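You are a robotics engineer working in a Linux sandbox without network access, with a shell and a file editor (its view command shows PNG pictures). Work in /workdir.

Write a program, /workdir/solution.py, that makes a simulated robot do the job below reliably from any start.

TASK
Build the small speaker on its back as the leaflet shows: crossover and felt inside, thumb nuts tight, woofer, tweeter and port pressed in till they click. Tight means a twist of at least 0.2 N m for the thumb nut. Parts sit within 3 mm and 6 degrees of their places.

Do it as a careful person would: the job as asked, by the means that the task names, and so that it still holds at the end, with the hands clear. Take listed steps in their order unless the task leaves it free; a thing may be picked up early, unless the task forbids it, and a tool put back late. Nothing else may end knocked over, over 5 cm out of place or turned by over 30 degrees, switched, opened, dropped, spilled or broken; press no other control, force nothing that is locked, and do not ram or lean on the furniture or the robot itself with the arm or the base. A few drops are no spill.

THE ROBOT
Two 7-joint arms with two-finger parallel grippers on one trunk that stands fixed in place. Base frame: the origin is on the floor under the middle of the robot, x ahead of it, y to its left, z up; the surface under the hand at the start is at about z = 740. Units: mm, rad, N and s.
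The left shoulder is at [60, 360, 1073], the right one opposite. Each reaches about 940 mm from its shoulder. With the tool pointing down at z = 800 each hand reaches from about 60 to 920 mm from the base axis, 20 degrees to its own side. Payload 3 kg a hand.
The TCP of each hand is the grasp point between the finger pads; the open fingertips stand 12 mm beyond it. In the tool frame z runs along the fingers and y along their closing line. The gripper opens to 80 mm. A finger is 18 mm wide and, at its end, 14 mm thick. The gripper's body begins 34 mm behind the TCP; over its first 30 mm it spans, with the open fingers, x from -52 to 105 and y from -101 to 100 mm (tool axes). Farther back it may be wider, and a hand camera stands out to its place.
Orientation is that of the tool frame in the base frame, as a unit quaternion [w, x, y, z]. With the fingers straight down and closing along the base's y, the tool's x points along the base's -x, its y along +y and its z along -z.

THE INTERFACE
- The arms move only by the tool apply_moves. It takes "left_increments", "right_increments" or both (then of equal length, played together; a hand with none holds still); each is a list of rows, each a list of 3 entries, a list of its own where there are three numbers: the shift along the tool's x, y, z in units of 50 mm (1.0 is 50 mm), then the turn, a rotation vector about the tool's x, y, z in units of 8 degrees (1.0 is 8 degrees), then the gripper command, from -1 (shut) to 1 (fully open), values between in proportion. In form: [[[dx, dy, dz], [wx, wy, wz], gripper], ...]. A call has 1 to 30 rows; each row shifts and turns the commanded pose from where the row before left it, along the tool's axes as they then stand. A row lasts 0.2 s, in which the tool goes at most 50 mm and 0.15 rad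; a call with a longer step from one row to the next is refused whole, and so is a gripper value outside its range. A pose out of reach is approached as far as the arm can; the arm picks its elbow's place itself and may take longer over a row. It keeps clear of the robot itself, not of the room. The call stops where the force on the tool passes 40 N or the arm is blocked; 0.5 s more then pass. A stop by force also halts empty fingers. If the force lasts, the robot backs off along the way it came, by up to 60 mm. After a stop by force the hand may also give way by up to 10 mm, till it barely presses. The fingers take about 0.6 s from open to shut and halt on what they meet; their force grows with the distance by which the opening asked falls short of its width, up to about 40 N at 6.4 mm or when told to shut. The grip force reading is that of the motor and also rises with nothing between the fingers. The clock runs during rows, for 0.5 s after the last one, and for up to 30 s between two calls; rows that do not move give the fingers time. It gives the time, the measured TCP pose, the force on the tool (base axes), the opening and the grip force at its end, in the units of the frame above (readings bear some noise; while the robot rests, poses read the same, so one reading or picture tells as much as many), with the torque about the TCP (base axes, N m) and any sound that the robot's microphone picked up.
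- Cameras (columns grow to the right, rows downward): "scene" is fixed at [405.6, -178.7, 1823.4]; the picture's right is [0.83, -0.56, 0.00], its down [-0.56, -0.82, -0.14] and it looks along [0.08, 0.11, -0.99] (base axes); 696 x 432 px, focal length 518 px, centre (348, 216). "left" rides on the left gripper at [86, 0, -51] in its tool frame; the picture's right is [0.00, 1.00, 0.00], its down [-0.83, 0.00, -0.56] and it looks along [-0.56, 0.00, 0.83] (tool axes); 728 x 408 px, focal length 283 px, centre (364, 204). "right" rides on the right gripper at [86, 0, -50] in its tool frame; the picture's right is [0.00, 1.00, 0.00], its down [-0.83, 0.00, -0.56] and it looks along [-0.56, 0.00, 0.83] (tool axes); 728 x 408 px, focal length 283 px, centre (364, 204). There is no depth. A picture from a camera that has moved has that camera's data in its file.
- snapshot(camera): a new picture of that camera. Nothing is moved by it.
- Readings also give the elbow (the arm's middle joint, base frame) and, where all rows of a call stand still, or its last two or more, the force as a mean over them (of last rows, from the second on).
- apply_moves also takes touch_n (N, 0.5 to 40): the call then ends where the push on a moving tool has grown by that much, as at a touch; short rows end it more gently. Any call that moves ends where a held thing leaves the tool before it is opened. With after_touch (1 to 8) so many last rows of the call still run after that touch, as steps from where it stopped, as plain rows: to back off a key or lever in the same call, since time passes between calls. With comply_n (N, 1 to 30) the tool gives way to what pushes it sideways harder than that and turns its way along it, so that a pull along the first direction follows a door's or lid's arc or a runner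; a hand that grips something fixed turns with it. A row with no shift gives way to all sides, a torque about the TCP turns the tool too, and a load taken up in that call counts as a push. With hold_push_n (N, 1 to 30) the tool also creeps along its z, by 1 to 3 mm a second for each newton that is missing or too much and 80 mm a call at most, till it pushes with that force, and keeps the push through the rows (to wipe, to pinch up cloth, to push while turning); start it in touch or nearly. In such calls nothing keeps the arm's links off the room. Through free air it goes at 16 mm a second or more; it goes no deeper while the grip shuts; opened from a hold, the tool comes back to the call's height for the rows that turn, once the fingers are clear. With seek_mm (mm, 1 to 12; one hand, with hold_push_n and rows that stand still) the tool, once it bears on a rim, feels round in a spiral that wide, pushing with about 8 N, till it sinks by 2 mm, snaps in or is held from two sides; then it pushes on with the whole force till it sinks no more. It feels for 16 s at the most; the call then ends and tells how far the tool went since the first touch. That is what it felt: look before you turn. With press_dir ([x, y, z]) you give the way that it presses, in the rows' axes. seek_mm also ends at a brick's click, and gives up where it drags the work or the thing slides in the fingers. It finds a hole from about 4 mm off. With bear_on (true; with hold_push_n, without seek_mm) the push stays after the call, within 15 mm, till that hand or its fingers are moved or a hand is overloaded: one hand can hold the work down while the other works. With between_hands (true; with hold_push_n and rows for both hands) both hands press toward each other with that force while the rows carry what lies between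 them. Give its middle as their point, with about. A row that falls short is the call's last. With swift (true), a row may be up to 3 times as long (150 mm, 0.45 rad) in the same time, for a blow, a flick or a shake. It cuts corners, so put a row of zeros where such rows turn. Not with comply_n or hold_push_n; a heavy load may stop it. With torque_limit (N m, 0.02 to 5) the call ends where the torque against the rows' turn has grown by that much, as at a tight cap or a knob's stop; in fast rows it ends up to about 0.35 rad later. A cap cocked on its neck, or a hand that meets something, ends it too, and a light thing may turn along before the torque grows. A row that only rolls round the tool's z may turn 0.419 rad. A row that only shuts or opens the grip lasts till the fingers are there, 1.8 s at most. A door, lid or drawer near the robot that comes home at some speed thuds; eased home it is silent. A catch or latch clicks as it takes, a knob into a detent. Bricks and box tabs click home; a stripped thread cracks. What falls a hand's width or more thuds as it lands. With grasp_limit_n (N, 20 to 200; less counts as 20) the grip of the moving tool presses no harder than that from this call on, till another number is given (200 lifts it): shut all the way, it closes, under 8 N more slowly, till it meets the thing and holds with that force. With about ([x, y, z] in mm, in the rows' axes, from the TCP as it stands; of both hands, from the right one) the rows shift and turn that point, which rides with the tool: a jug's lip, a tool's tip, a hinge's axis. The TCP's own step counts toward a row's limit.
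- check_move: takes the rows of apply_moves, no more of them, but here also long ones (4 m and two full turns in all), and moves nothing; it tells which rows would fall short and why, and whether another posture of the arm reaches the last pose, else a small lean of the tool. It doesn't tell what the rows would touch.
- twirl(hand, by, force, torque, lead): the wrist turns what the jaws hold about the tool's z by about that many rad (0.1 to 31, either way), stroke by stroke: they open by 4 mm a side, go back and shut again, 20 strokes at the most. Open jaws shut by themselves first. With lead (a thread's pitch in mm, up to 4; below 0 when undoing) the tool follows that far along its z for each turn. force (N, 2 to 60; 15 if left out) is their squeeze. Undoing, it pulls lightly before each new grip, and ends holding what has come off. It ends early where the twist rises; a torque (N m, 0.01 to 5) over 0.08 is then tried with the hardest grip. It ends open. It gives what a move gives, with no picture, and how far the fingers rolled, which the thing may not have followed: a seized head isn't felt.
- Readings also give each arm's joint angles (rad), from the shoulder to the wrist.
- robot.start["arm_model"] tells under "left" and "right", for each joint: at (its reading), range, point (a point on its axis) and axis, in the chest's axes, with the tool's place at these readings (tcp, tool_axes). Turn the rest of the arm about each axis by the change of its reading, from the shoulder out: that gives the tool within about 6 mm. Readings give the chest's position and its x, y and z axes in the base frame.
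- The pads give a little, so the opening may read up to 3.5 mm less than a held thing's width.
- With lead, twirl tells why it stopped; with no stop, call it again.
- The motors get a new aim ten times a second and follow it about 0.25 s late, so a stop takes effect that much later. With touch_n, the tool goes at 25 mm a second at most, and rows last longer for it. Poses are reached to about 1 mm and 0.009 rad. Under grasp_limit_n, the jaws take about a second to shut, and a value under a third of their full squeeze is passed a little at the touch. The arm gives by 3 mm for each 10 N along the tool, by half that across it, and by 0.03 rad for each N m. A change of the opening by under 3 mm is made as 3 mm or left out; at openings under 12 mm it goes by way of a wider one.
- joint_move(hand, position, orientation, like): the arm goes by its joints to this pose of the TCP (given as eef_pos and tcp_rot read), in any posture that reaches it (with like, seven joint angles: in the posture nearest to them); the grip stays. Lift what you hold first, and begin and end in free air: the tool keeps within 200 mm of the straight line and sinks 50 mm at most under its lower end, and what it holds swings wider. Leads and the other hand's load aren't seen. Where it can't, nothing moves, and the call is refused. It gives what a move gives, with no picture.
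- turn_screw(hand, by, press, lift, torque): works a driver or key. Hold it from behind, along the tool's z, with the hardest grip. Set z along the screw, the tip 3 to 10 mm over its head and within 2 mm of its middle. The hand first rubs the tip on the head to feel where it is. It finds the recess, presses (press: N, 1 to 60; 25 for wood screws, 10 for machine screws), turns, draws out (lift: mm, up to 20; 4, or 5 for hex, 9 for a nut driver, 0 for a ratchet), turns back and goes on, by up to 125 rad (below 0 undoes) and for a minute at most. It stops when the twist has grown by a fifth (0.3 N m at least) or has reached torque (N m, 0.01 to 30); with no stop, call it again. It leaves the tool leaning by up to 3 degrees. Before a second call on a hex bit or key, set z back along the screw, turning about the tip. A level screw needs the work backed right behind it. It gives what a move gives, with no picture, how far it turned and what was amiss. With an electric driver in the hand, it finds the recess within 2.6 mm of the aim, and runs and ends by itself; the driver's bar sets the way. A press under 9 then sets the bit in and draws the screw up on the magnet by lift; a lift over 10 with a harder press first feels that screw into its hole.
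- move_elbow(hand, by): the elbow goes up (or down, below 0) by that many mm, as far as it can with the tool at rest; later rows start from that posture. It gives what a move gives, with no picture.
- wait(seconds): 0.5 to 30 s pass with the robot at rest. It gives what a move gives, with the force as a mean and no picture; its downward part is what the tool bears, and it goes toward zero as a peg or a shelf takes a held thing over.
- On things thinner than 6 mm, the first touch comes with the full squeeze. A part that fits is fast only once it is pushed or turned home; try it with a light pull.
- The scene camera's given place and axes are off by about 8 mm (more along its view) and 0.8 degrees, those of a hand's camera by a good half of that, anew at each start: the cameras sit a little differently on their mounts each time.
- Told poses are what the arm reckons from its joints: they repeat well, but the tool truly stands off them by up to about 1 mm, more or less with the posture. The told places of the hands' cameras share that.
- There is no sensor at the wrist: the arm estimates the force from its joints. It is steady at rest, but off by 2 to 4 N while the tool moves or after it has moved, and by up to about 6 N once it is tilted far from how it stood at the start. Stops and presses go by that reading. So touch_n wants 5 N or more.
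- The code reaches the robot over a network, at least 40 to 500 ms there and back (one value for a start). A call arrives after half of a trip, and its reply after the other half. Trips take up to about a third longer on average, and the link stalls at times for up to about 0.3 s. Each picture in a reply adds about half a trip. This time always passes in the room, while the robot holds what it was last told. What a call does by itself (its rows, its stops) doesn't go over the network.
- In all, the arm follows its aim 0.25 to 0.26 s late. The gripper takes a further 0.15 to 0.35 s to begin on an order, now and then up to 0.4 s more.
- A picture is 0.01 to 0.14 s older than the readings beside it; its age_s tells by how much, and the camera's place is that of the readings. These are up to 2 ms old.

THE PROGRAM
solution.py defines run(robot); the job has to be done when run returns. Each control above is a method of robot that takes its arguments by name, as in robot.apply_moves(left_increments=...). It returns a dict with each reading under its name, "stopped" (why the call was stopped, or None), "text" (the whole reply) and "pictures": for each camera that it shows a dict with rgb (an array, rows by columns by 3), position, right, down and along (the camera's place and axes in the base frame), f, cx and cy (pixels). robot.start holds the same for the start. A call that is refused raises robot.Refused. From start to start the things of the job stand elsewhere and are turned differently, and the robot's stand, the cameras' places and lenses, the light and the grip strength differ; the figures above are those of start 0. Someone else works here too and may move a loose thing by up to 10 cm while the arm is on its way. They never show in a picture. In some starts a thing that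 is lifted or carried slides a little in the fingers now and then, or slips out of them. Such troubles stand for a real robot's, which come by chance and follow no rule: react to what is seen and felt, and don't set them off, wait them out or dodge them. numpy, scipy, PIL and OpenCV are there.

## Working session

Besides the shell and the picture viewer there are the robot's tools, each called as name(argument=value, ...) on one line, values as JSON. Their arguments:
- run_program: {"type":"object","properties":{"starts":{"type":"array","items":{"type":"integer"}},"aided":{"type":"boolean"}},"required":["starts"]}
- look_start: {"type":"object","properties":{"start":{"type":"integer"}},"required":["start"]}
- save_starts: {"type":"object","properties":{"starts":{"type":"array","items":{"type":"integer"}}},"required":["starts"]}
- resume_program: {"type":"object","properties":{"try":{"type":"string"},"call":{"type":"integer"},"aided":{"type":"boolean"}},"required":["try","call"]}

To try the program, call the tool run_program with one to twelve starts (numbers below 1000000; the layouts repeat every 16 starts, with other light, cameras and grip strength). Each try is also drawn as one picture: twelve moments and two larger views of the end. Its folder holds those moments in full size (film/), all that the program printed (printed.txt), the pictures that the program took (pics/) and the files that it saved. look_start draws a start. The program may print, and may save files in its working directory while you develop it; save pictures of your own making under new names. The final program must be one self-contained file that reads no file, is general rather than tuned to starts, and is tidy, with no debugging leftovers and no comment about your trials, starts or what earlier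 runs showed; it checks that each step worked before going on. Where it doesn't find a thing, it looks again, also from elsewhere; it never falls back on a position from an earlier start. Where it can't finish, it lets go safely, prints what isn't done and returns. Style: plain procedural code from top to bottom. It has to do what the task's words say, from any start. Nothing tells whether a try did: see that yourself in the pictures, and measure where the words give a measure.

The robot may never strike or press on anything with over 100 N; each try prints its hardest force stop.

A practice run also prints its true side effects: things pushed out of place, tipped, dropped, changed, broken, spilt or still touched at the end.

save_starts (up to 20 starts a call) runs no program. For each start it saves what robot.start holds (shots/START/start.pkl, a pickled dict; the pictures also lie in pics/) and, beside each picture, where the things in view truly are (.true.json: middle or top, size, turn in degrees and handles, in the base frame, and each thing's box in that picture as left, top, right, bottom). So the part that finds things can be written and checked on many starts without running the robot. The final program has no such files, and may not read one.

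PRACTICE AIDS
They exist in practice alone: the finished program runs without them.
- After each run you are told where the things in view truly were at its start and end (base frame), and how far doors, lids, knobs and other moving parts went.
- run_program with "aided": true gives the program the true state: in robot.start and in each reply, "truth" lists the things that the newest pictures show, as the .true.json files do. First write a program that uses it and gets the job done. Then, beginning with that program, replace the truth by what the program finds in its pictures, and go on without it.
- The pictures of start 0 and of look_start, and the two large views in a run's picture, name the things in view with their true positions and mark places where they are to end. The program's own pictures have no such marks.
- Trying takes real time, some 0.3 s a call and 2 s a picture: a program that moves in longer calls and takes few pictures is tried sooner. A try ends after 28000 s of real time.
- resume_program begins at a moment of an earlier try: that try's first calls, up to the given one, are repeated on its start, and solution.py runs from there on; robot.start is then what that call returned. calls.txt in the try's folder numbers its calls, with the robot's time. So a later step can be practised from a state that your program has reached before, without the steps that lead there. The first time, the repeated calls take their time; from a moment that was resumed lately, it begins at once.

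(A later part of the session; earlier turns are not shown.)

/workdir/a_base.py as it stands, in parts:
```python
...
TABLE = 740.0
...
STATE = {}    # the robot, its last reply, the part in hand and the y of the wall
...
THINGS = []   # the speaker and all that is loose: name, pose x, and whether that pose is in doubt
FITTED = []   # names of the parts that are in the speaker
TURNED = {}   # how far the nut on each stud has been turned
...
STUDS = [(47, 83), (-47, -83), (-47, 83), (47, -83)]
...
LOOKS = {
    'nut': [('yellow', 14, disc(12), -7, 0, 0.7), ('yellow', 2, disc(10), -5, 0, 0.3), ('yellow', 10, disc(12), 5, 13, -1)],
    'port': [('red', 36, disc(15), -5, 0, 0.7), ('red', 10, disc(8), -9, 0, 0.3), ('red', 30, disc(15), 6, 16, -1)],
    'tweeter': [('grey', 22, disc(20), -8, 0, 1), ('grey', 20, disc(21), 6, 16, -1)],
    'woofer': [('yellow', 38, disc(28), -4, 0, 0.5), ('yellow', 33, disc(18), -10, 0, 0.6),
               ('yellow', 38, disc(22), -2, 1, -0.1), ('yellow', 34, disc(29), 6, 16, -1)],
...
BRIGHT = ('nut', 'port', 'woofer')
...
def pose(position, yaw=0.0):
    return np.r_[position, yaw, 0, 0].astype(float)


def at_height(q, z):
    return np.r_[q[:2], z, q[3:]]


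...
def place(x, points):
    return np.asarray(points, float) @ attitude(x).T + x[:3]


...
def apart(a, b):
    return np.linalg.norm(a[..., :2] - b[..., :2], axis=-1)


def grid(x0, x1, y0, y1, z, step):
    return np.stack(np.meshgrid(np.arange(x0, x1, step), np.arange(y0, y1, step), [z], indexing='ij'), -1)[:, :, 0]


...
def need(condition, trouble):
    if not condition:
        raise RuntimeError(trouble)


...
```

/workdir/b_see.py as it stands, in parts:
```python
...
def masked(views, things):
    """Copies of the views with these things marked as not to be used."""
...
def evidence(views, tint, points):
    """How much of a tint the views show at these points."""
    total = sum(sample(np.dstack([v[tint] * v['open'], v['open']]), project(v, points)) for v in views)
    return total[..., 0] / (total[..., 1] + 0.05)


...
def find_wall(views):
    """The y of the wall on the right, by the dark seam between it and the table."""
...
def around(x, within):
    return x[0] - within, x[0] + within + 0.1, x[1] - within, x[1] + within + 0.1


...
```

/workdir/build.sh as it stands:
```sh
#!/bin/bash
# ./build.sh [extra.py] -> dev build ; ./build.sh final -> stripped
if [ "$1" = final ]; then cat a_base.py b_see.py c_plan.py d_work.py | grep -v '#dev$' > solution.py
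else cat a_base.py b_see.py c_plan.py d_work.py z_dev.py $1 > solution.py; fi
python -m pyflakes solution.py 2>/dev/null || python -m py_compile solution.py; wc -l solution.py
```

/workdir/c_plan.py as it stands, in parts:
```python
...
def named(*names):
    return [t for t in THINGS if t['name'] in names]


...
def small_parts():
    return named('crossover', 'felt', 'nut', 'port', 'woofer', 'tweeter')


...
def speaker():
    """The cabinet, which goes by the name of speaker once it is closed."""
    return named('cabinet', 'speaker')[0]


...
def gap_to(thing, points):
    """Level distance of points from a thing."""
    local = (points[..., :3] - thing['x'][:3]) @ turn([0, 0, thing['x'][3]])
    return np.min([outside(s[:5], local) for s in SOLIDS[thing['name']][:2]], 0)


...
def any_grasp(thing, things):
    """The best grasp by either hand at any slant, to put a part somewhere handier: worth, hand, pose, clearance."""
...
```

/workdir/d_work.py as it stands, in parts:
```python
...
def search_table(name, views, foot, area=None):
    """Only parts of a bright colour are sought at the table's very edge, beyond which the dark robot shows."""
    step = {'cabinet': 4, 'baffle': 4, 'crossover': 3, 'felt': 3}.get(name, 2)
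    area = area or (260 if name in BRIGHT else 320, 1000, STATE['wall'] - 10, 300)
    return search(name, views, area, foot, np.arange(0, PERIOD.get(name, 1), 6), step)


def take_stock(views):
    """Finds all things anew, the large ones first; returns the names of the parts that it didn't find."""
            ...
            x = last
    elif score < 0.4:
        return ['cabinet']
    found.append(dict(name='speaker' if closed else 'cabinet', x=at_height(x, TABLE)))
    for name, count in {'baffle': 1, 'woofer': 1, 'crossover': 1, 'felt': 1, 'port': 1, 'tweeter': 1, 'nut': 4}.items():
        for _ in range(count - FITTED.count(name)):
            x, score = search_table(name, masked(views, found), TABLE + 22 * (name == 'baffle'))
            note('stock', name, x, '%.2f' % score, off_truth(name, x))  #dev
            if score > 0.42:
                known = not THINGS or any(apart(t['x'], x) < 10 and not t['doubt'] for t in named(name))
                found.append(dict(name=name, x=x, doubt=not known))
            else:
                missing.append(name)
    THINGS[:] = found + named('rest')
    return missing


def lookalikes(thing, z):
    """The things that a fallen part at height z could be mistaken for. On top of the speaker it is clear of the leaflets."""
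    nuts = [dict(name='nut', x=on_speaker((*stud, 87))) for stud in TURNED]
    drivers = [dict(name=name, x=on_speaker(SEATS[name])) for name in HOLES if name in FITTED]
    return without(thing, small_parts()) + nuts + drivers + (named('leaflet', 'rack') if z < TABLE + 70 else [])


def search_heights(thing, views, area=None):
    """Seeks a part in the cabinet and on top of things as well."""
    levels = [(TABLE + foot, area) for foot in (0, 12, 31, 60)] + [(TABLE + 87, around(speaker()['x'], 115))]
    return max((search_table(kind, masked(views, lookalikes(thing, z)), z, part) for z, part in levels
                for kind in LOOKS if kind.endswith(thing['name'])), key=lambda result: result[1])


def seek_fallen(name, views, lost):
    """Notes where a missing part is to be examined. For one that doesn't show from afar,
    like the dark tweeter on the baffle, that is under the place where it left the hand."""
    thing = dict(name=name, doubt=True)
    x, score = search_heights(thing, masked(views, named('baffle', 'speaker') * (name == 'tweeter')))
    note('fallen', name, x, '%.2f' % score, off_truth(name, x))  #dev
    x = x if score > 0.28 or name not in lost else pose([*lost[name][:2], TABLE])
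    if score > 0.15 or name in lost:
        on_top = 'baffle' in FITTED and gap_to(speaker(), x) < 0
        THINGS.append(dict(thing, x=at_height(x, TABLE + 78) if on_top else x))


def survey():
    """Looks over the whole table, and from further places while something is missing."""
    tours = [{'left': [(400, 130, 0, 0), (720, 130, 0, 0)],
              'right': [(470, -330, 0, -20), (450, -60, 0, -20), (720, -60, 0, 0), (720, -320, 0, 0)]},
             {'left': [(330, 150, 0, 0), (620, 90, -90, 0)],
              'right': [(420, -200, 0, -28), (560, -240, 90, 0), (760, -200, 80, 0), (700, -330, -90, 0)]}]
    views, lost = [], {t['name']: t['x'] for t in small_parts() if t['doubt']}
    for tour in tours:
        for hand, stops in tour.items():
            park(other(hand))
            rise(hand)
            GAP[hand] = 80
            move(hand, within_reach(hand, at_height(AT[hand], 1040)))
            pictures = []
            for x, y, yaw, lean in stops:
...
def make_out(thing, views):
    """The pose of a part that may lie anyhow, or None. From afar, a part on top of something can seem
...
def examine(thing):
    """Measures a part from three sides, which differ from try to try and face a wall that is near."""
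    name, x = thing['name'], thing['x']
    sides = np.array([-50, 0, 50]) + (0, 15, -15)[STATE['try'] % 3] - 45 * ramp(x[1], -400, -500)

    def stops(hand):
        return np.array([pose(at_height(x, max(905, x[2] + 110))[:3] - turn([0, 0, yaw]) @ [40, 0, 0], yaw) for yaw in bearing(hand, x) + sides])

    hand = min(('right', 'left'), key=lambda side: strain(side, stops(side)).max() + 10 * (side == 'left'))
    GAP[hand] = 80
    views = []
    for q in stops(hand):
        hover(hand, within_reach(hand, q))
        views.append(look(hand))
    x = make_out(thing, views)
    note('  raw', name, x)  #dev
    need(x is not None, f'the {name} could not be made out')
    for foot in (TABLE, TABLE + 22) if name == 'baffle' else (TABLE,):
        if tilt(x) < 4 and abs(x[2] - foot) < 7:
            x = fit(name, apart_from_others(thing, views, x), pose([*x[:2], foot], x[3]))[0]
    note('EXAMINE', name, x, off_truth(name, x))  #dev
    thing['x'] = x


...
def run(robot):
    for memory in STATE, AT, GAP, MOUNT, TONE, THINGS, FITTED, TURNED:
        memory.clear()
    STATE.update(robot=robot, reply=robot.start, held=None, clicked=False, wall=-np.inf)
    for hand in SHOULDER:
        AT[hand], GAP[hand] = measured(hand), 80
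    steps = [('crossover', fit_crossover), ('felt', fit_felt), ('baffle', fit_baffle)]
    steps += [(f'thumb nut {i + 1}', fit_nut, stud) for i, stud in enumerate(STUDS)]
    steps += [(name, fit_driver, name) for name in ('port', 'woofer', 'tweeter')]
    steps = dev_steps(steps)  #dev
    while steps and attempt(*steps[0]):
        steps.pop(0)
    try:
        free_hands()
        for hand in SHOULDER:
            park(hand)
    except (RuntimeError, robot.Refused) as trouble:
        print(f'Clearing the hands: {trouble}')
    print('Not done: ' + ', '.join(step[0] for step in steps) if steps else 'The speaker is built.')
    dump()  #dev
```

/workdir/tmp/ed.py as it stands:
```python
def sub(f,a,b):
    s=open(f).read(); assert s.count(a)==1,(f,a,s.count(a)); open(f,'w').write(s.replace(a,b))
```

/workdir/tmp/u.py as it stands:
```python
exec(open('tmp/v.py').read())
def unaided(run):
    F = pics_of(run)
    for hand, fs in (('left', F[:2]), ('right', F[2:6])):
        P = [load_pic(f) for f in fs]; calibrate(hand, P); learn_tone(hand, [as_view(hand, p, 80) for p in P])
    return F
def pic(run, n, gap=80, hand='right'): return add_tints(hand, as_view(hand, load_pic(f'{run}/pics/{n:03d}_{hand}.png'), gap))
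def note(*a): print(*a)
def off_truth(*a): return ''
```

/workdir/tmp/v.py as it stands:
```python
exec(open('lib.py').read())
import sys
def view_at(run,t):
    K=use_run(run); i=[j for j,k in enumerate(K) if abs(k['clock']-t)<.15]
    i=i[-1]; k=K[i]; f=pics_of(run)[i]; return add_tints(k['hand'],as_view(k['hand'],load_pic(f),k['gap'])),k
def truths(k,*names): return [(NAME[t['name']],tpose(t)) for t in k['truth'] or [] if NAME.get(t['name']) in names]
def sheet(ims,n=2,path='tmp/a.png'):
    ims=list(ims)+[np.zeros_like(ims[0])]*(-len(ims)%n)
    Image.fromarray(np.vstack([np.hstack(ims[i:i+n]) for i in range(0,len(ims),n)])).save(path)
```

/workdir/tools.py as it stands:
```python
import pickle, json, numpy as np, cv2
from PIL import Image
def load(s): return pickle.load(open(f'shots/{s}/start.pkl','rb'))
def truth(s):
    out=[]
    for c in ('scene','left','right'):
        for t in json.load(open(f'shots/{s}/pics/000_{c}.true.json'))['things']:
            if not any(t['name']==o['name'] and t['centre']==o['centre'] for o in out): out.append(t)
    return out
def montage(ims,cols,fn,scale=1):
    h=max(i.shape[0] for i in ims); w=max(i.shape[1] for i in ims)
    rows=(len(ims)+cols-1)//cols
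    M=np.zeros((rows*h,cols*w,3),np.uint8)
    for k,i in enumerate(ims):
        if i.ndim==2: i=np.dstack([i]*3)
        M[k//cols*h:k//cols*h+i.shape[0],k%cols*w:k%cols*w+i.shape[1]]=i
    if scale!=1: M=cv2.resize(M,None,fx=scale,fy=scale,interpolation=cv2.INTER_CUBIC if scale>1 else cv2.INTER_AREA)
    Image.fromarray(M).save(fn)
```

resume_program(try="059_start375", call=837)

```text
start 375: the program ran to its end; ended at 1541 s after 4 calls; force stops 0; side effects: none; picture: runs/061_start375/film.png
truly, at the start (base frame, mm): speaker cabinet middle [673.0, -61.0, 789.0], turned -82.0 degrees; crossover board middle [437.0, -50.0, 754.0], turned 80.0 degrees; felt block middle [918.0, 185.0, 753.0], turned 72.0 degrees; baffle board middle [596.0, -235.0, 766.0], turned -89.0 degrees; woofer middle [725.0, 80.0, 759.0], turned 51.0 degrees; tweeter middle [519.0, -6.0, 752.0], turned -109.0 degrees; port tube middle [440.0, 116.0, 758.0], turned 91.0 degrees; thumb nut middle [459.0, 68.0, 747.0], turned 108.0 degrees; thumb nut middle [601.0, 105.0, 747.0], turned -140.0 degrees; thumb nut middle [754.0, -308.0, 747.0], turned -116.0 degrees; thumb nut middle [678.0, -415.0, 747.0], turned -22.0 degrees; lamp lens middle [572.0, 234.0, 754.0], turned -90.0 degrees; short glass valve middle [641.0, 305.0, 788.0], turned -90.0 degrees; control knob middle [572.0, 281.0, 754.0], turned -90.0 degrees; baffle rest middle [574.0, -236.0, 751.0], turned -89.0 degrees; control knob middle [572.0, 328.0, 754.0], turned -90.0 degrees
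truly, at the end (base frame, mm): speaker cabinet middle [671.0, -48.0, 789.0], turned -101.0 degrees; baffle board middle [666.0, -46.0, 822.0], turned -101.0 degrees; woofer middle [623.0, -37.0, 816.0], turned 113.0 degrees; tweeter middle [433.0, -9.0, 758.0], turned 38.0 degrees; port tube middle [677.0, -48.0, 817.0], turned 29.0 degrees; thumb nut middle [575.0, -76.0, 834.0], turned 79.0 degrees; thumb nut middle [756.0, -17.0, 834.0], turned -150.0 degrees; thumb nut middle [593.0, 16.0, 834.0], turned -61.0 degrees; thumb nut middle [737.0, -109.0, 834.0], turned 23.0 degrees; baffle rest middle [574.0, -236.0, 751.0], turned -89.0 degrees; control knob middle [572.0, 375.0, 754.0], turned -90.0 degrees; control knob middle [572.0, 328.0, 754.0], turned -90.0 degrees; short glass valve middle [641.0, 305.0, 788.0], turned -90.0 degrees; control knob middle [572.0, 281.0, 754.0], turned -90.0 degrees; lamp lens middle [572.0, 234.0, 754.0], turned -90.0 degrees; short glass valve middle [703.0, 365.0, 788.0], turned -90.0 degrees
start [426.9  -4.7 765.  -43.   16.9 -26.8] elbow [135.1, -120.2, 1281.1] joints [1.433, 0.651, -0.527, 2.18, -0.333, 0.635, 2.009] aim 0.97 None
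risen [427.3  -4.  947.6 -43.   16.9 -26.8] elbow [94.9, -217.0, 1364.9] joints [1.773, 0.262, -0.876, 2.208, -0.384, 0.99, 1.894] aim 0.97 None
parked [ 570.  -369.8 1030.4   -0.2    0.2    0.1] elbow [120.9, -363.0, 1393.9] joints [0.077, -0.066, -0.094, 2.258, -0.007, 0.946, -0.01] aim -0.02 None
```

```bash
cd /workdir && python - <<'E'
exec(open('tmp/v.py').read())
R='runs/059_start380/pics/'
fs=['771_left','773_left','781_right','783_right','790_left','792_left','810_right','815_right']
sheet([np.array(Image.open(R+f+'.png').convert('RGB')) for f in fs])
E
```

```text
(no output)
```

View /workdir/tmp/a.png

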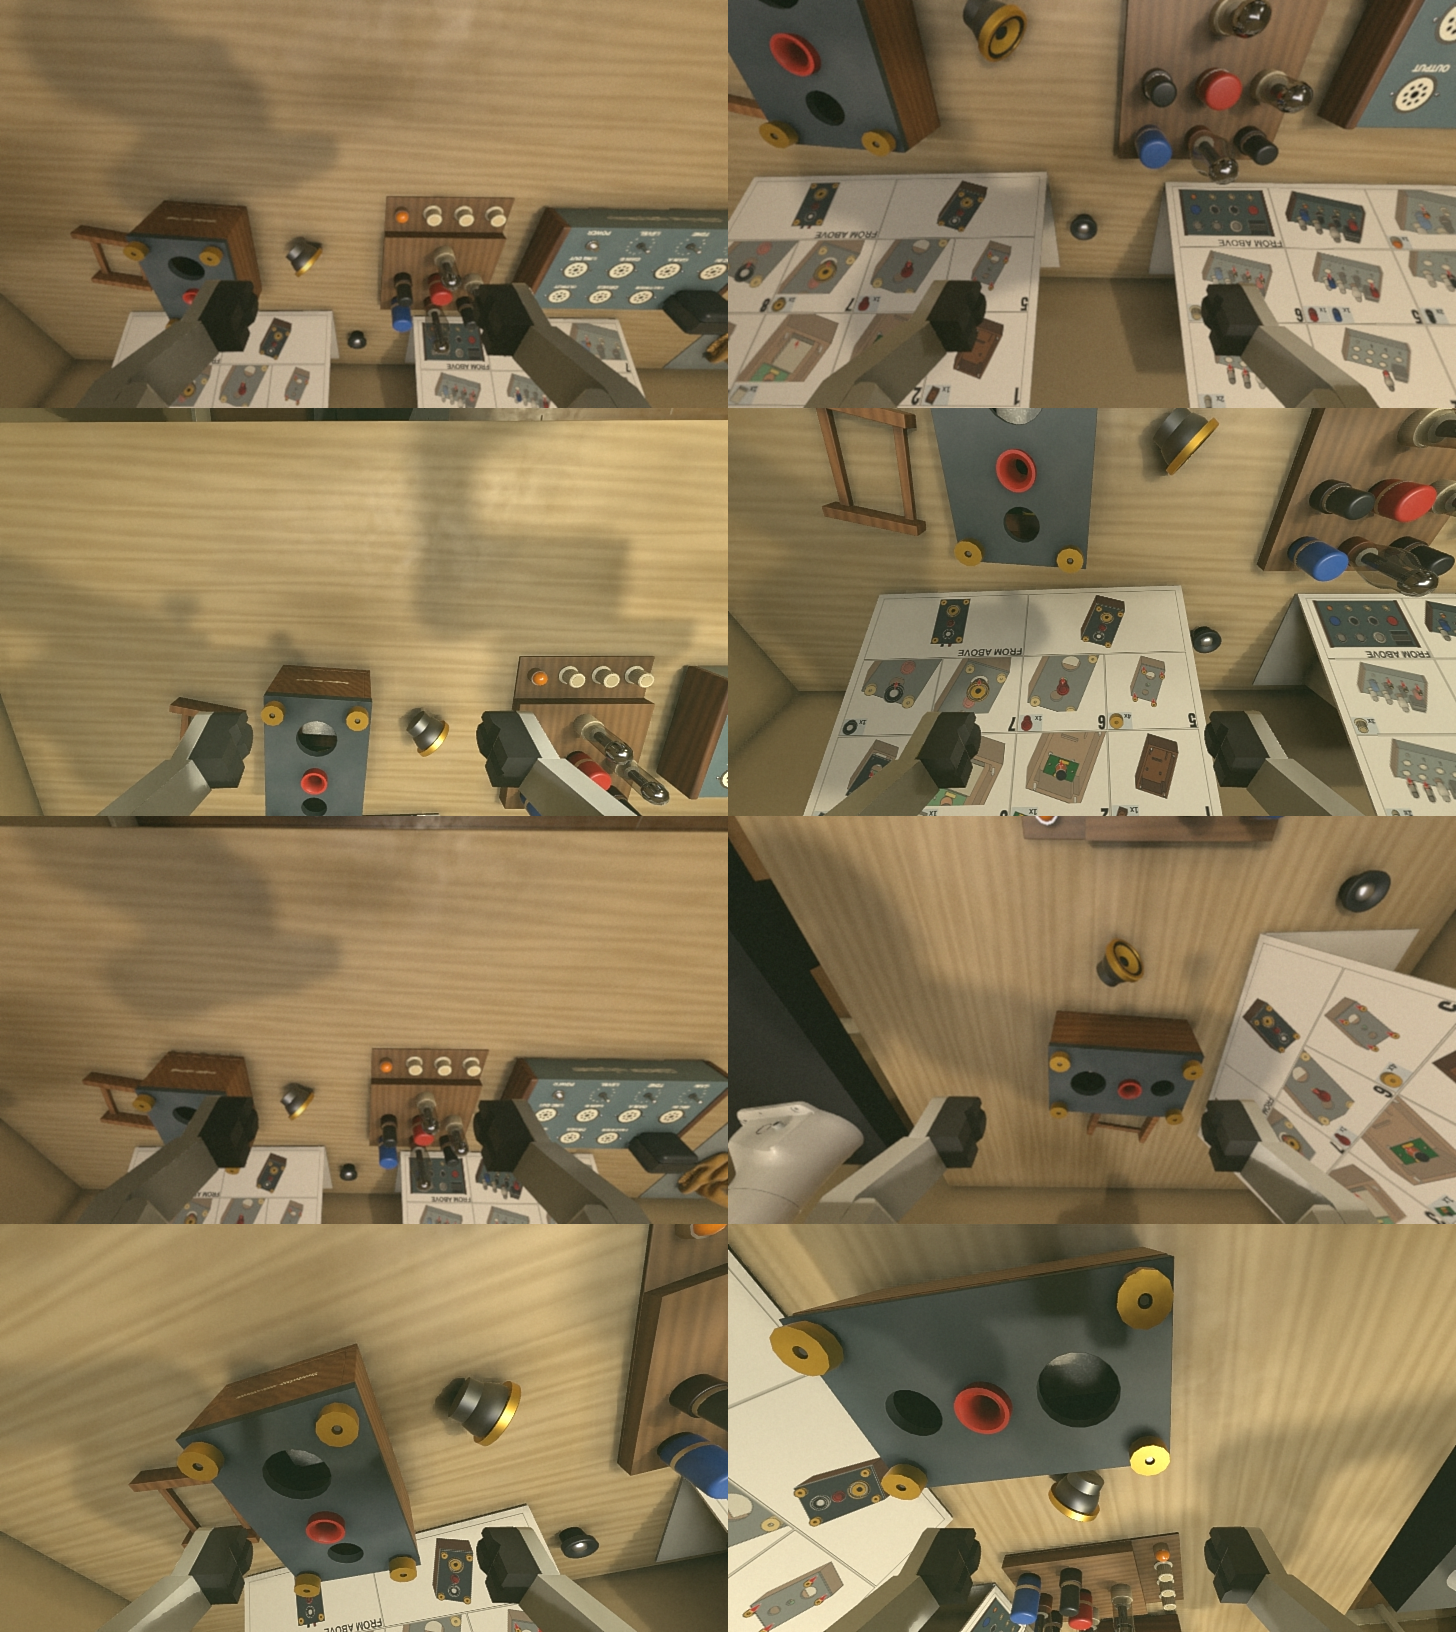

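```bash
cd /workdir && cat lib.py | head -40; cat > tmp/h1.py <<'E'
exec(open('tmp/u.py').read())
import time
R='runs/059_start380'; unaided(R)
ns=[(771,'left'),(773,'left'),(778,'right'),(781,'right'),(783,'right'),(785,'right'),(790,'left'),(792,'left'),(798,'right'),(800,'right'),(802,'right'),(805,'right')]
V=[pic(R,n,80,h) for n,h in ns]
STATE['wall']=find_wall(V); STATE['try']=2
FITTED[:]=['crossover','felt','baffle']+['nut']*4+['port']; TURNED.update({s:2200 for s in STUDS})
THINGS[:]=[dict(name='speaker',x=pose([657,-120,740],-94)), dict(name='rest',x=pose([640,-290,740],-90))]
print(take_stock(V), [(t['name'],t['x'][:4]) for t in THINGS])
th=dict(name='woofer',doubt=True)
for kind in LOOKS:
    if kind.endswith('woofer'):
        for z in (0,12,31,60):
            t=time.time(); print(kind,z,search_table(kind,masked(V,lookalikes(th,TABLE+z)),TABLE+z), search_table(kind,masked(V,lookalikes(th,TABLE+z)),TABLE+z,around([649,27],30)), '%.1f'%(time.time()-t))
ims=[]
for tint in 'yellow','grey':
  for z in (15,30):
    e=evidence(masked(V,lookalikes(th,TABLE)),tint,grid(350,950,-400,300,TABLE+z,1.5)); ims.append(np.uint8(np.clip(e,0,1)*255))
sheet(ims)
E
python tmp/h1.py
```

```text
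import os; os.environ['OMP_NUM_THREADS']='1'
import glob
for f in ('a_base','b_see','c_plan','d_work','z_dev'):
    if os.path.exists(f'/workdir/{f}.py'): exec(compile(open(f'/workdir/{f}.py').read(),f,'exec'))
from tools import montage
from PIL import Image
np.set_printoptions(precision=2, suppress=True, linewidth=170)
NAME={'speaker cabinet':'cabinet','crossover board':'crossover','felt block':'felt','baffle board':'baffle','woofer':'woofer','tweeter':'tweeter','port tube':'port','thumb nut':'nut'}
def tpose(t):
    x=pose([*t['centre'][:2],t['foot_top_z'][0]],t['yaw'])
    if t['name']=='speaker cabinet': x[:3]=place(x,np.array([0,-6.,0]))
    return x
def get(s):
    run=glob.glob(f'runs/00[789]_start{s}')[0]
    K=pickle.load(open(run+'/keep.pkl','rb'));TT=K[-1]['truth'];K=[k for k in K[:-1] if k['hand']!='scene']
    for h in ('left','right'): MOUNT[h]=np.load(f'tmp/cal{s}{h}.npy')
    for k in K: k['cam']=as_view(k['hand'],k['pic'],80)
    for h in ('left','right'): learn_tone(h,[k['cam'] for k in K if k['hand']==h and k['name']=='survey'])
    for k in K: add_tints(k['hand'],k['cam'])
    return K,[(NAME[t['name']],tpose(t)) for t in TT if t['name'] in NAME],TT
COL=dict(yellow=(255,220,0),red=(255,0,0),green=(0,255,0),grey=(60,90,255),white=(255,255,255),brown=(150,80,30))
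def paint(c): return np.clip(sum(c[k][...,None]*np.array(v) for k,v in COL.items()),0,255).astype(np.uint8)
def note(*a): pass
def off_truth(*a): return None
import json
def load_pic(path):
    p=json.load(open(path.replace('.png','.json'))); p['rgb']=np.array(Image.open(path).convert('RGB')); return p
def use_run(run):
    D=pickle.load(open(run+'/keep.pkl','rb')); MOUNT.update(D['mount']); TONE.update(D['tone']); return D['keep']
def pics_of(run): return sorted([f for f in glob.glob(run+'/pics/*.png') if not os.path.basename(f).startswith('000')],key=lambda f:int(os.path.basename(f).split('_')[0]))
def overlay(view,items,scale=1):
    im=cv2.resize(np.clip(view['image'],0,255).astype(np.uint8),None,fx=scale,fy=scale,interpolation=cv2.INTER_CUBIC)
    for name,x in items:
        for u in project(view,place(x,outline(name,x,view)[0])): cv2.circle(im,tuple(((u+.5)*scale).astype(int)),1,(255,0,255),-1)
    return im
STATE['wall'] = -550.
stock cabinet [ 656. -120.  818.  264.    0.    0.] 0.6291037
stock woofer [660.  34. 740.   0.   0.   0.] 0.23 
stock tweeter [906. 114. 740.   0.   0.   0.] 0.68 
['woofer'] [('leaflet', array([ 829., -147.,  740.,  -88.])), ('leaflet', array([836. , 438.5, 740. , -90. ])), ('rack', array([669.5, 253.5, 740. , -89. ])), ('speaker', array([ 657., -120.,  740.,  -94.])), ('tweeter', array([906., 114., 740.,   0.])), ('rest', array([ 640., -290.,  740.,  -90.]))]
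woofer 0 (array([660.,  34., 740.,   0.,   0.,   0.]), np.float32(0.23308969)) (array([659.,  35., 740.,   0.,   0.,   0.]), np.float32(0.23348868)) 0.8
woofer 12 (array([654.,  40., 752.,   0.,   0.,   0.]), np.float32(0.2391486)) (array([653.,  39., 752.,   0.,   0.,   0.]), np.float32(0.23815173)) 0.8
woofer 31 (array([650.,  42., 771.,   0.,   0.,   0.]), np.float32(0.13302466)) (array([651.,  43., 771.,   0.,   0.,   0.]), np.float32(0.13261886)) 0.8
woofer 60 (array([650.,  60., 800.,   0.,   0.,   0.]), np.float32(0.12610483)) (array([649.,  57., 800.,   0.,   0.,   0.]), np.float32(0.122240506)) 0.8
upturned woofer 0 (array([674.,  64., 740.,   0.,   0.,   0.]), np.float32(0.113726765)) (array([679.,  57., 740.,   0.,   0.,   0.]), np.float32(0.06666502)) 0.7
upturned woofer 12 (array([670.,  62., 752.,   0.,   0.,   0.]), np.float32(0.09780383)) (array([665.,  49., 752.,   0.,   0.,   0.]), np.float32(0.08531718)) 0.6
upturned woofer 31 (array([646.,  24., 771.,   0.,   0.,   0.]), np.float32(0.14615743)) (array([645.,  25., 771.,   0.,   0.,   0.]), np.float32(0.14537708)) 0.6
upturned woofer 60 (array([636.,  40., 800.,   0.,   0.,   0.]), np.float32(0.083636336)) (array([635.,  41., 800.,   0.,   0.,   0.]), np.float32(0.08382157)) 0.7
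```

View /workdir/tmp/a.png

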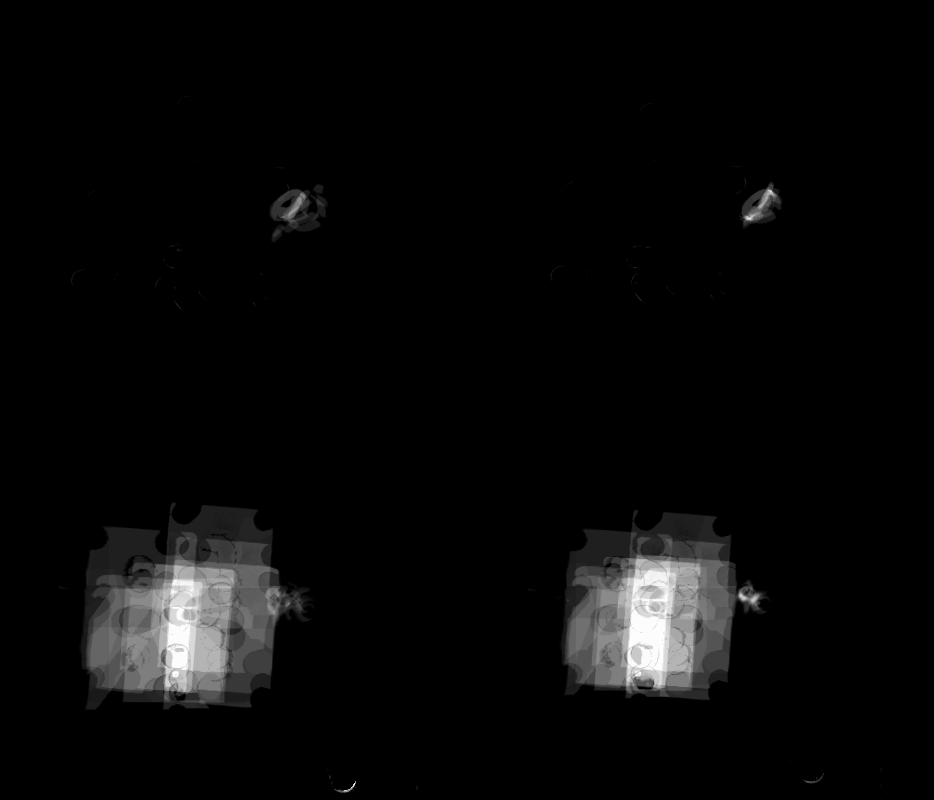

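```bash
cd /workdir && python - <<'E'
exec(open('tmp/ed.py').read())
old = open('d_work.py').read()
i = old.index('def seek_fallen('); j = old.index('def survey():')
new = '''def looked_in_vain(name, x):
    return sum(t['name'] == name and apart(t['x'], x) < 50 for t in VAIN)


def seek_fallen(name, views, lost):
    """Notes where a missing part is to be examined: where its colour shows, or under the place where it left the hand,
    for the dark tweeter doesn't show on the baffle from afar. Leads that were followed in vain come last."""
    thing = dict(name=name, doubt=True)
    views = masked(views, named('baffle', 'speaker') * (name == 'tweeter'))
    leads = [search_heights(thing, masked(views, skipped)) for skipped in ([[], VAIN] if VAIN else [[]])]
    note('fallen', name, leads, off_truth(name, leads[0][0]))  #dev
    leads = [lead for lead in leads if lead[1] > 0.13]
    if name in lost:
        thing['lost'] = lost[name]
        leads.append((pose([*lost[name][:2], TABLE]), 0.17 if name in BRIGHT else 0.28))
    if leads:
        x, _ = max(leads, key=lambda lead: lead[1] - looked_in_vain(name, lead[0]))
        on_top = 'baffle' in FITTED and gap_to(speaker(), x) < 0
        THINGS.append(dict(thing, x=at_height(x, TABLE + 78) if on_top else x))


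'''
open('d_work.py', 'w').write(old[:i] + new + old[j:])
sub('d_work.py', "{t['name']: t['x'] for t in small_parts() if t['doubt']}", "{t['name']: t.get('lost', t['x']) for t in small_parts() if t['doubt']}")
sub('d_work.py', "            if score > 0.42:\n", "            if score > 0.42 and not looked_in_vain(name, x):\n")
sub('d_work.py', """    need(x is not None, f'the {name} could not be made out')
""", """    VAIN[:] = VAIN + [dict(thing)] if x is None else [t for t in VAIN if t['name'] != name]
    need(x is not None, f'the {name} could not be made out')
    thing.pop('lost', None)
""")
sub('d_work.py', "THINGS, FITTED, TURNED:", "THINGS, VAIN, FITTED, TURNED:")
sub('a_base.py', "FITTED = []   #", "VAIN = []     # guesses at a fallen part that a close look didn't bear out\nFITTED = []   #")
E
cat > tmp/h2.py <<'E'
exec(open('tmp/u.py').read())
R='runs/059_start380'; unaided(R)
ns=[(771,'left'),(773,'left'),(778,'right'),(781,'right'),(783,'right'),(785,'right'),(790,'left'),(792,'left'),(798,'right'),(800,'right'),(802,'right'),(805,'right')]
V=[pic(R,n,80,h) for n,h in ns]
STATE['wall']=find_wall(V); STATE['try']=2
FITTED[:]=['crossover','felt','baffle']+['nut']*4+['port']; TURNED.update({s:2200 for s in STUDS})
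THINGS[:]=[dict(name='speaker',x=pose([657,-120,740],-94)), dict(name='rest',x=pose([640,-290,740],-90))]
take_stock(V)
for k in range(4):
    seek_fallen('woofer', V, {'woofer': pose([615,-66,740])}); t = THINGS.pop(); print('->', t)
    if k == 0:
        THINGS.append(t); x = make_out(t, [pic(R,n) for n in (810,813,815)]); print('made out', x, place(x,(0,0,19)))
        t2 = dict(t, x=x); THINGS[-1] = t2; print(any_grasp(t2, THINGS)); THINGS.pop()
    VAIN.append(t)
E
python tmp/h2.py
```

```text
stock cabinet [ 656. -120.  818.  264.    0.    0.] 0.6291037
stock woofer [660.  34. 740.   0.   0.   0.] 0.23 
stock tweeter [906. 114. 740.   0.   0.   0.] 0.68 
fallen woofer [(array([654.,  40., 752.,   0.,   0.,   0.]), np.float32(0.23914862))] 
-> {'name': 'woofer', 'doubt': True, 'lost': array([615., -66., 740.,   0.,   0.,   0.]), 'x': array([654.,  40., 752.,   0.,   0.,   0.])}
  heights woofer [656.  22. 752.   0.   0.   0.] 0.23 guess [654.  40. 752.   0.   0.   0.]
made out [637.26  14.32 756.72   0.   -46.58 -53.82] [649.03  27.92 762.85]
(np.float64(6.539704823531906), 'left', array([ 660.18,   41.56,  772.77, -136.29,  -18.38,  -28.75]), np.float64(13.325000762939453))
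fallen woofer [(array([654.,  40., 752.,   0.,   0.,   0.]), np.float32(0.23914862)), (array([654.,  36., 752.,   0.,   0.,   0.]), np.float32(0.07607834))] 
-> {'name': 'woofer', 'doubt': True, 'lost': array([615., -66., 740.,   0.,   0.,   0.]), 'x': array([615., -66., 818.,   0.,   0.,   0.])}
fallen woofer [(array([654.,  40., 752.,   0.,   0.,   0.]), np.float32(0.23914862)), (array([652.,  34., 752.,   0.,   0.,   0.]), np.float32(0.08677466))] 
-> {'name': 'woofer', 'doubt': True, 'lost': array([615., -66., 740.,   0.,   0.,   0.]), 'x': array([654.,  40., 752.,   0.,   0.,   0.])}
fallen woofer [(array([654.,  40., 752.,   0.,   0.,   0.]), np.float32(0.23914862)), (array([652.,  34., 752.,   0.,   0.,   0.]), np.float32(0.08677466))] 
-> {'name': 'woofer', 'doubt': True, 'lost': array([615., -66., 740.,   0.,   0.,   0.]), 'x': array([615., -66., 818.,   0.,   0.,   0.])}
```

```bash
cd /workdir && python - <<'E'
exec(open('tmp/ed.py').read())
sub('d_work.py', """            if score > 0.42 and not looked_in_vain(name, x):
                known = not THINGS or any(apart(t['x'], x) < 10 and not t['doubt'] for t in named(name))
""", """            known = not THINGS or any(apart(t['x'], x) < 10 and not t['doubt'] for t in named(name))
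            if score > 0.42 and (known or not looked_in_vain(name, x)):
""")
E
python tmp/h2.py | tail -4; ./build.sh final; cp solution.py tmp/final_062.py; for f in a_base b_see c_plan d_work; do cp $f.py tmp/${f}_062.py; done; grep -n "note(\|trace(\|DEBUG\|pickle\|#dev" solution.py; diff tmp/final_059.py solution.py
```

```text
fallen woofer [(array([654.,  40., 752.,   0.,   0.,   0.]), np.float32(0.23914862)), (array([652.,  34., 752.,   0.,   0.,   0.]), np.float32(0.08677466))] 
-> {'name': 'woofer', 'doubt': True, 'lost': array([615., -66., 740.,   0.,   0.,   0.]), 'x': array([654.,  40., 752.,   0.,   0.,   0.])}
fallen woofer [(array([654.,  40., 752.,   0.,   0.,   0.]), np.float32(0.23914862)), (array([652.,  34., 752.,   0.,   0.,   0.]), np.float32(0.08677466))] 
-> {'name': 'woofer', 'doubt': True, 'lost': array([615., -66., 740.,   0.,   0.,   0.]), 'x': array([615., -66., 818.,   0.,   0.,   0.])}
1641 solution.py
25a26
> VAIN = []     # guesses at a fallen part that a close look didn't bear out
331a333,349
> def elbow_aside(hand, q):
>     return abs(reading(hand, 'joint angles')[0] - shoulder_aim(hand, q))
> 
> 
> def centre_elbow(hand, q):
>     """Goes to q by the joints, in the posture that has the elbow over the arm; returns whether there is one."""
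>     joints = np.array(reading(hand, 'joint angles'))
>     joints[:3] = shoulder_aim(hand, q), joints[1] * np.cos(joints[2]), 0
>     try:
>         STATE['reply'] = STATE['robot'].joint_move(hand=hand, position=q[:3].tolist(), like=joints.tolist(),
>                                                    orientation=np.roll(Rot.from_matrix(axes(q)).as_quat(), 1).tolist())
>     except STATE['robot'].Refused:
>         return False
>     need(not arrive(hand, q, STATE['reply']['stopped']), f'the {hand} elbow met something')
>     return True
> 
> 
333c351,354
<     """Moves through free air, then brings the elbow back over the arm: it wanders aside, toward the wall."""
---
>     """Moves through free air. The elbow wanders aside, toward the wall, so it is brought back before and after."""
>     if elbow_aside(hand, AT[hand]) > 0.3:
>         centre_elbow(hand, AT[hand])
>     q = path[-1]
335c356,357
<     q, joints = path[-1], np.array(reading(hand, 'joint angles'))
---
>     if 'blocked' in (stopped or ''):
>         centre_elbow(hand, AT[hand])
337,344c359,360
<     if stopped or abs(joints[0] - shoulder_aim(hand, q)) > 0.2:
<         joints[:3] = shoulder_aim(hand, q), joints[1] * np.cos(joints[2]), 0
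<         try:
<             STATE['reply'] = STATE['robot'].joint_move(hand=hand, position=q[:3].tolist(), like=joints.tolist(),
<                                                        orientation=np.roll(Rot.from_matrix(axes(q)).as_quat(), 1).tolist())
<             need(not arrive(hand, q, STATE['reply']['stopped']), f'the {hand} elbow met something')
<         except STATE['robot'].Refused as reason:
<             need(not stopped, f'the {hand} hand did not get through: {reason}')
---
>     if stopped or elbow_aside(hand, q) > 0.2:
>         need(centre_elbow(hand, q) or not stopped, f'the {hand} hand cannot reach that far')
1042,1043c1058,1059
<             if score > 0.42:
<                 known = not THINGS or any(apart(t['x'], x) < 10 and not t['doubt'] for t in named(name))
---
>             known = not THINGS or any(apart(t['x'], x) < 10 and not t['doubt'] for t in named(name))
>             if score > 0.42 and (known or not looked_in_vain(name, x)):
1064a1081,1084
> def looked_in_vain(name, x):
>     return sum(t['name'] == name and apart(t['x'], x) < 50 for t in VAIN)
> 
> 
1066,1067c1086,1087
<     """Notes where a missing part is to be examined. For one that doesn't show from afar,
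<     like the dark tweeter on the baffle, that is under the place where it left the hand."""
---
>     """Notes where a missing part is to be examined: where its colour shows, or under the place where it left the hand,
>     for the dark tweeter doesn't show on the baffle from afar. Leads that were followed in vain come last."""
1069,1071c1089,1096
<     x, score = search_heights(thing, masked(views, named('baffle', 'speaker') * (name == 'tweeter')))
<     x = x if score > 0.28 or name not in lost else pose([*lost[name][:2], TABLE])
<     if score > 0.15 or name in lost:
---
>     views = masked(views, named('baffle', 'speaker') * (name == 'tweeter'))
>     leads = [search_heights(thing, masked(views, skipped)) for skipped in ([[], VAIN] if VAIN else [[]])]
>     leads = [lead for lead in leads if lead[1] > 0.13]
>     if name in lost:
>         thing['lost'] = lost[name]
>         leads.append((pose([*lost[name][:2], TABLE]), 0.17 if name in BRIGHT else 0.28))
>     if leads:
>         x, _ = max(leads, key=lambda lead: lead[1] - looked_in_vain(name, lead[0]))
1082c1107
<     views, lost = [], {t['name']: t['x'] for t in small_parts() if t['doubt']}
---
>     views, lost = [], {t['name']: t.get('lost', t['x']) for t in small_parts() if t['doubt']}
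1158a1184
>     VAIN[:] = VAIN + [dict(thing)] if x is None else [t for t in VAIN if t['name'] != name]
1159a1186
>     thing.pop('lost', None)
1598c1625
<     for memory in STATE, AT, GAP, MOUNT, TONE, THINGS, FITTED, TURNED:
---
>     for memory in STATE, AT, GAP, MOUNT, TONE, THINGS, VAIN, FITTED, TURNED:
```

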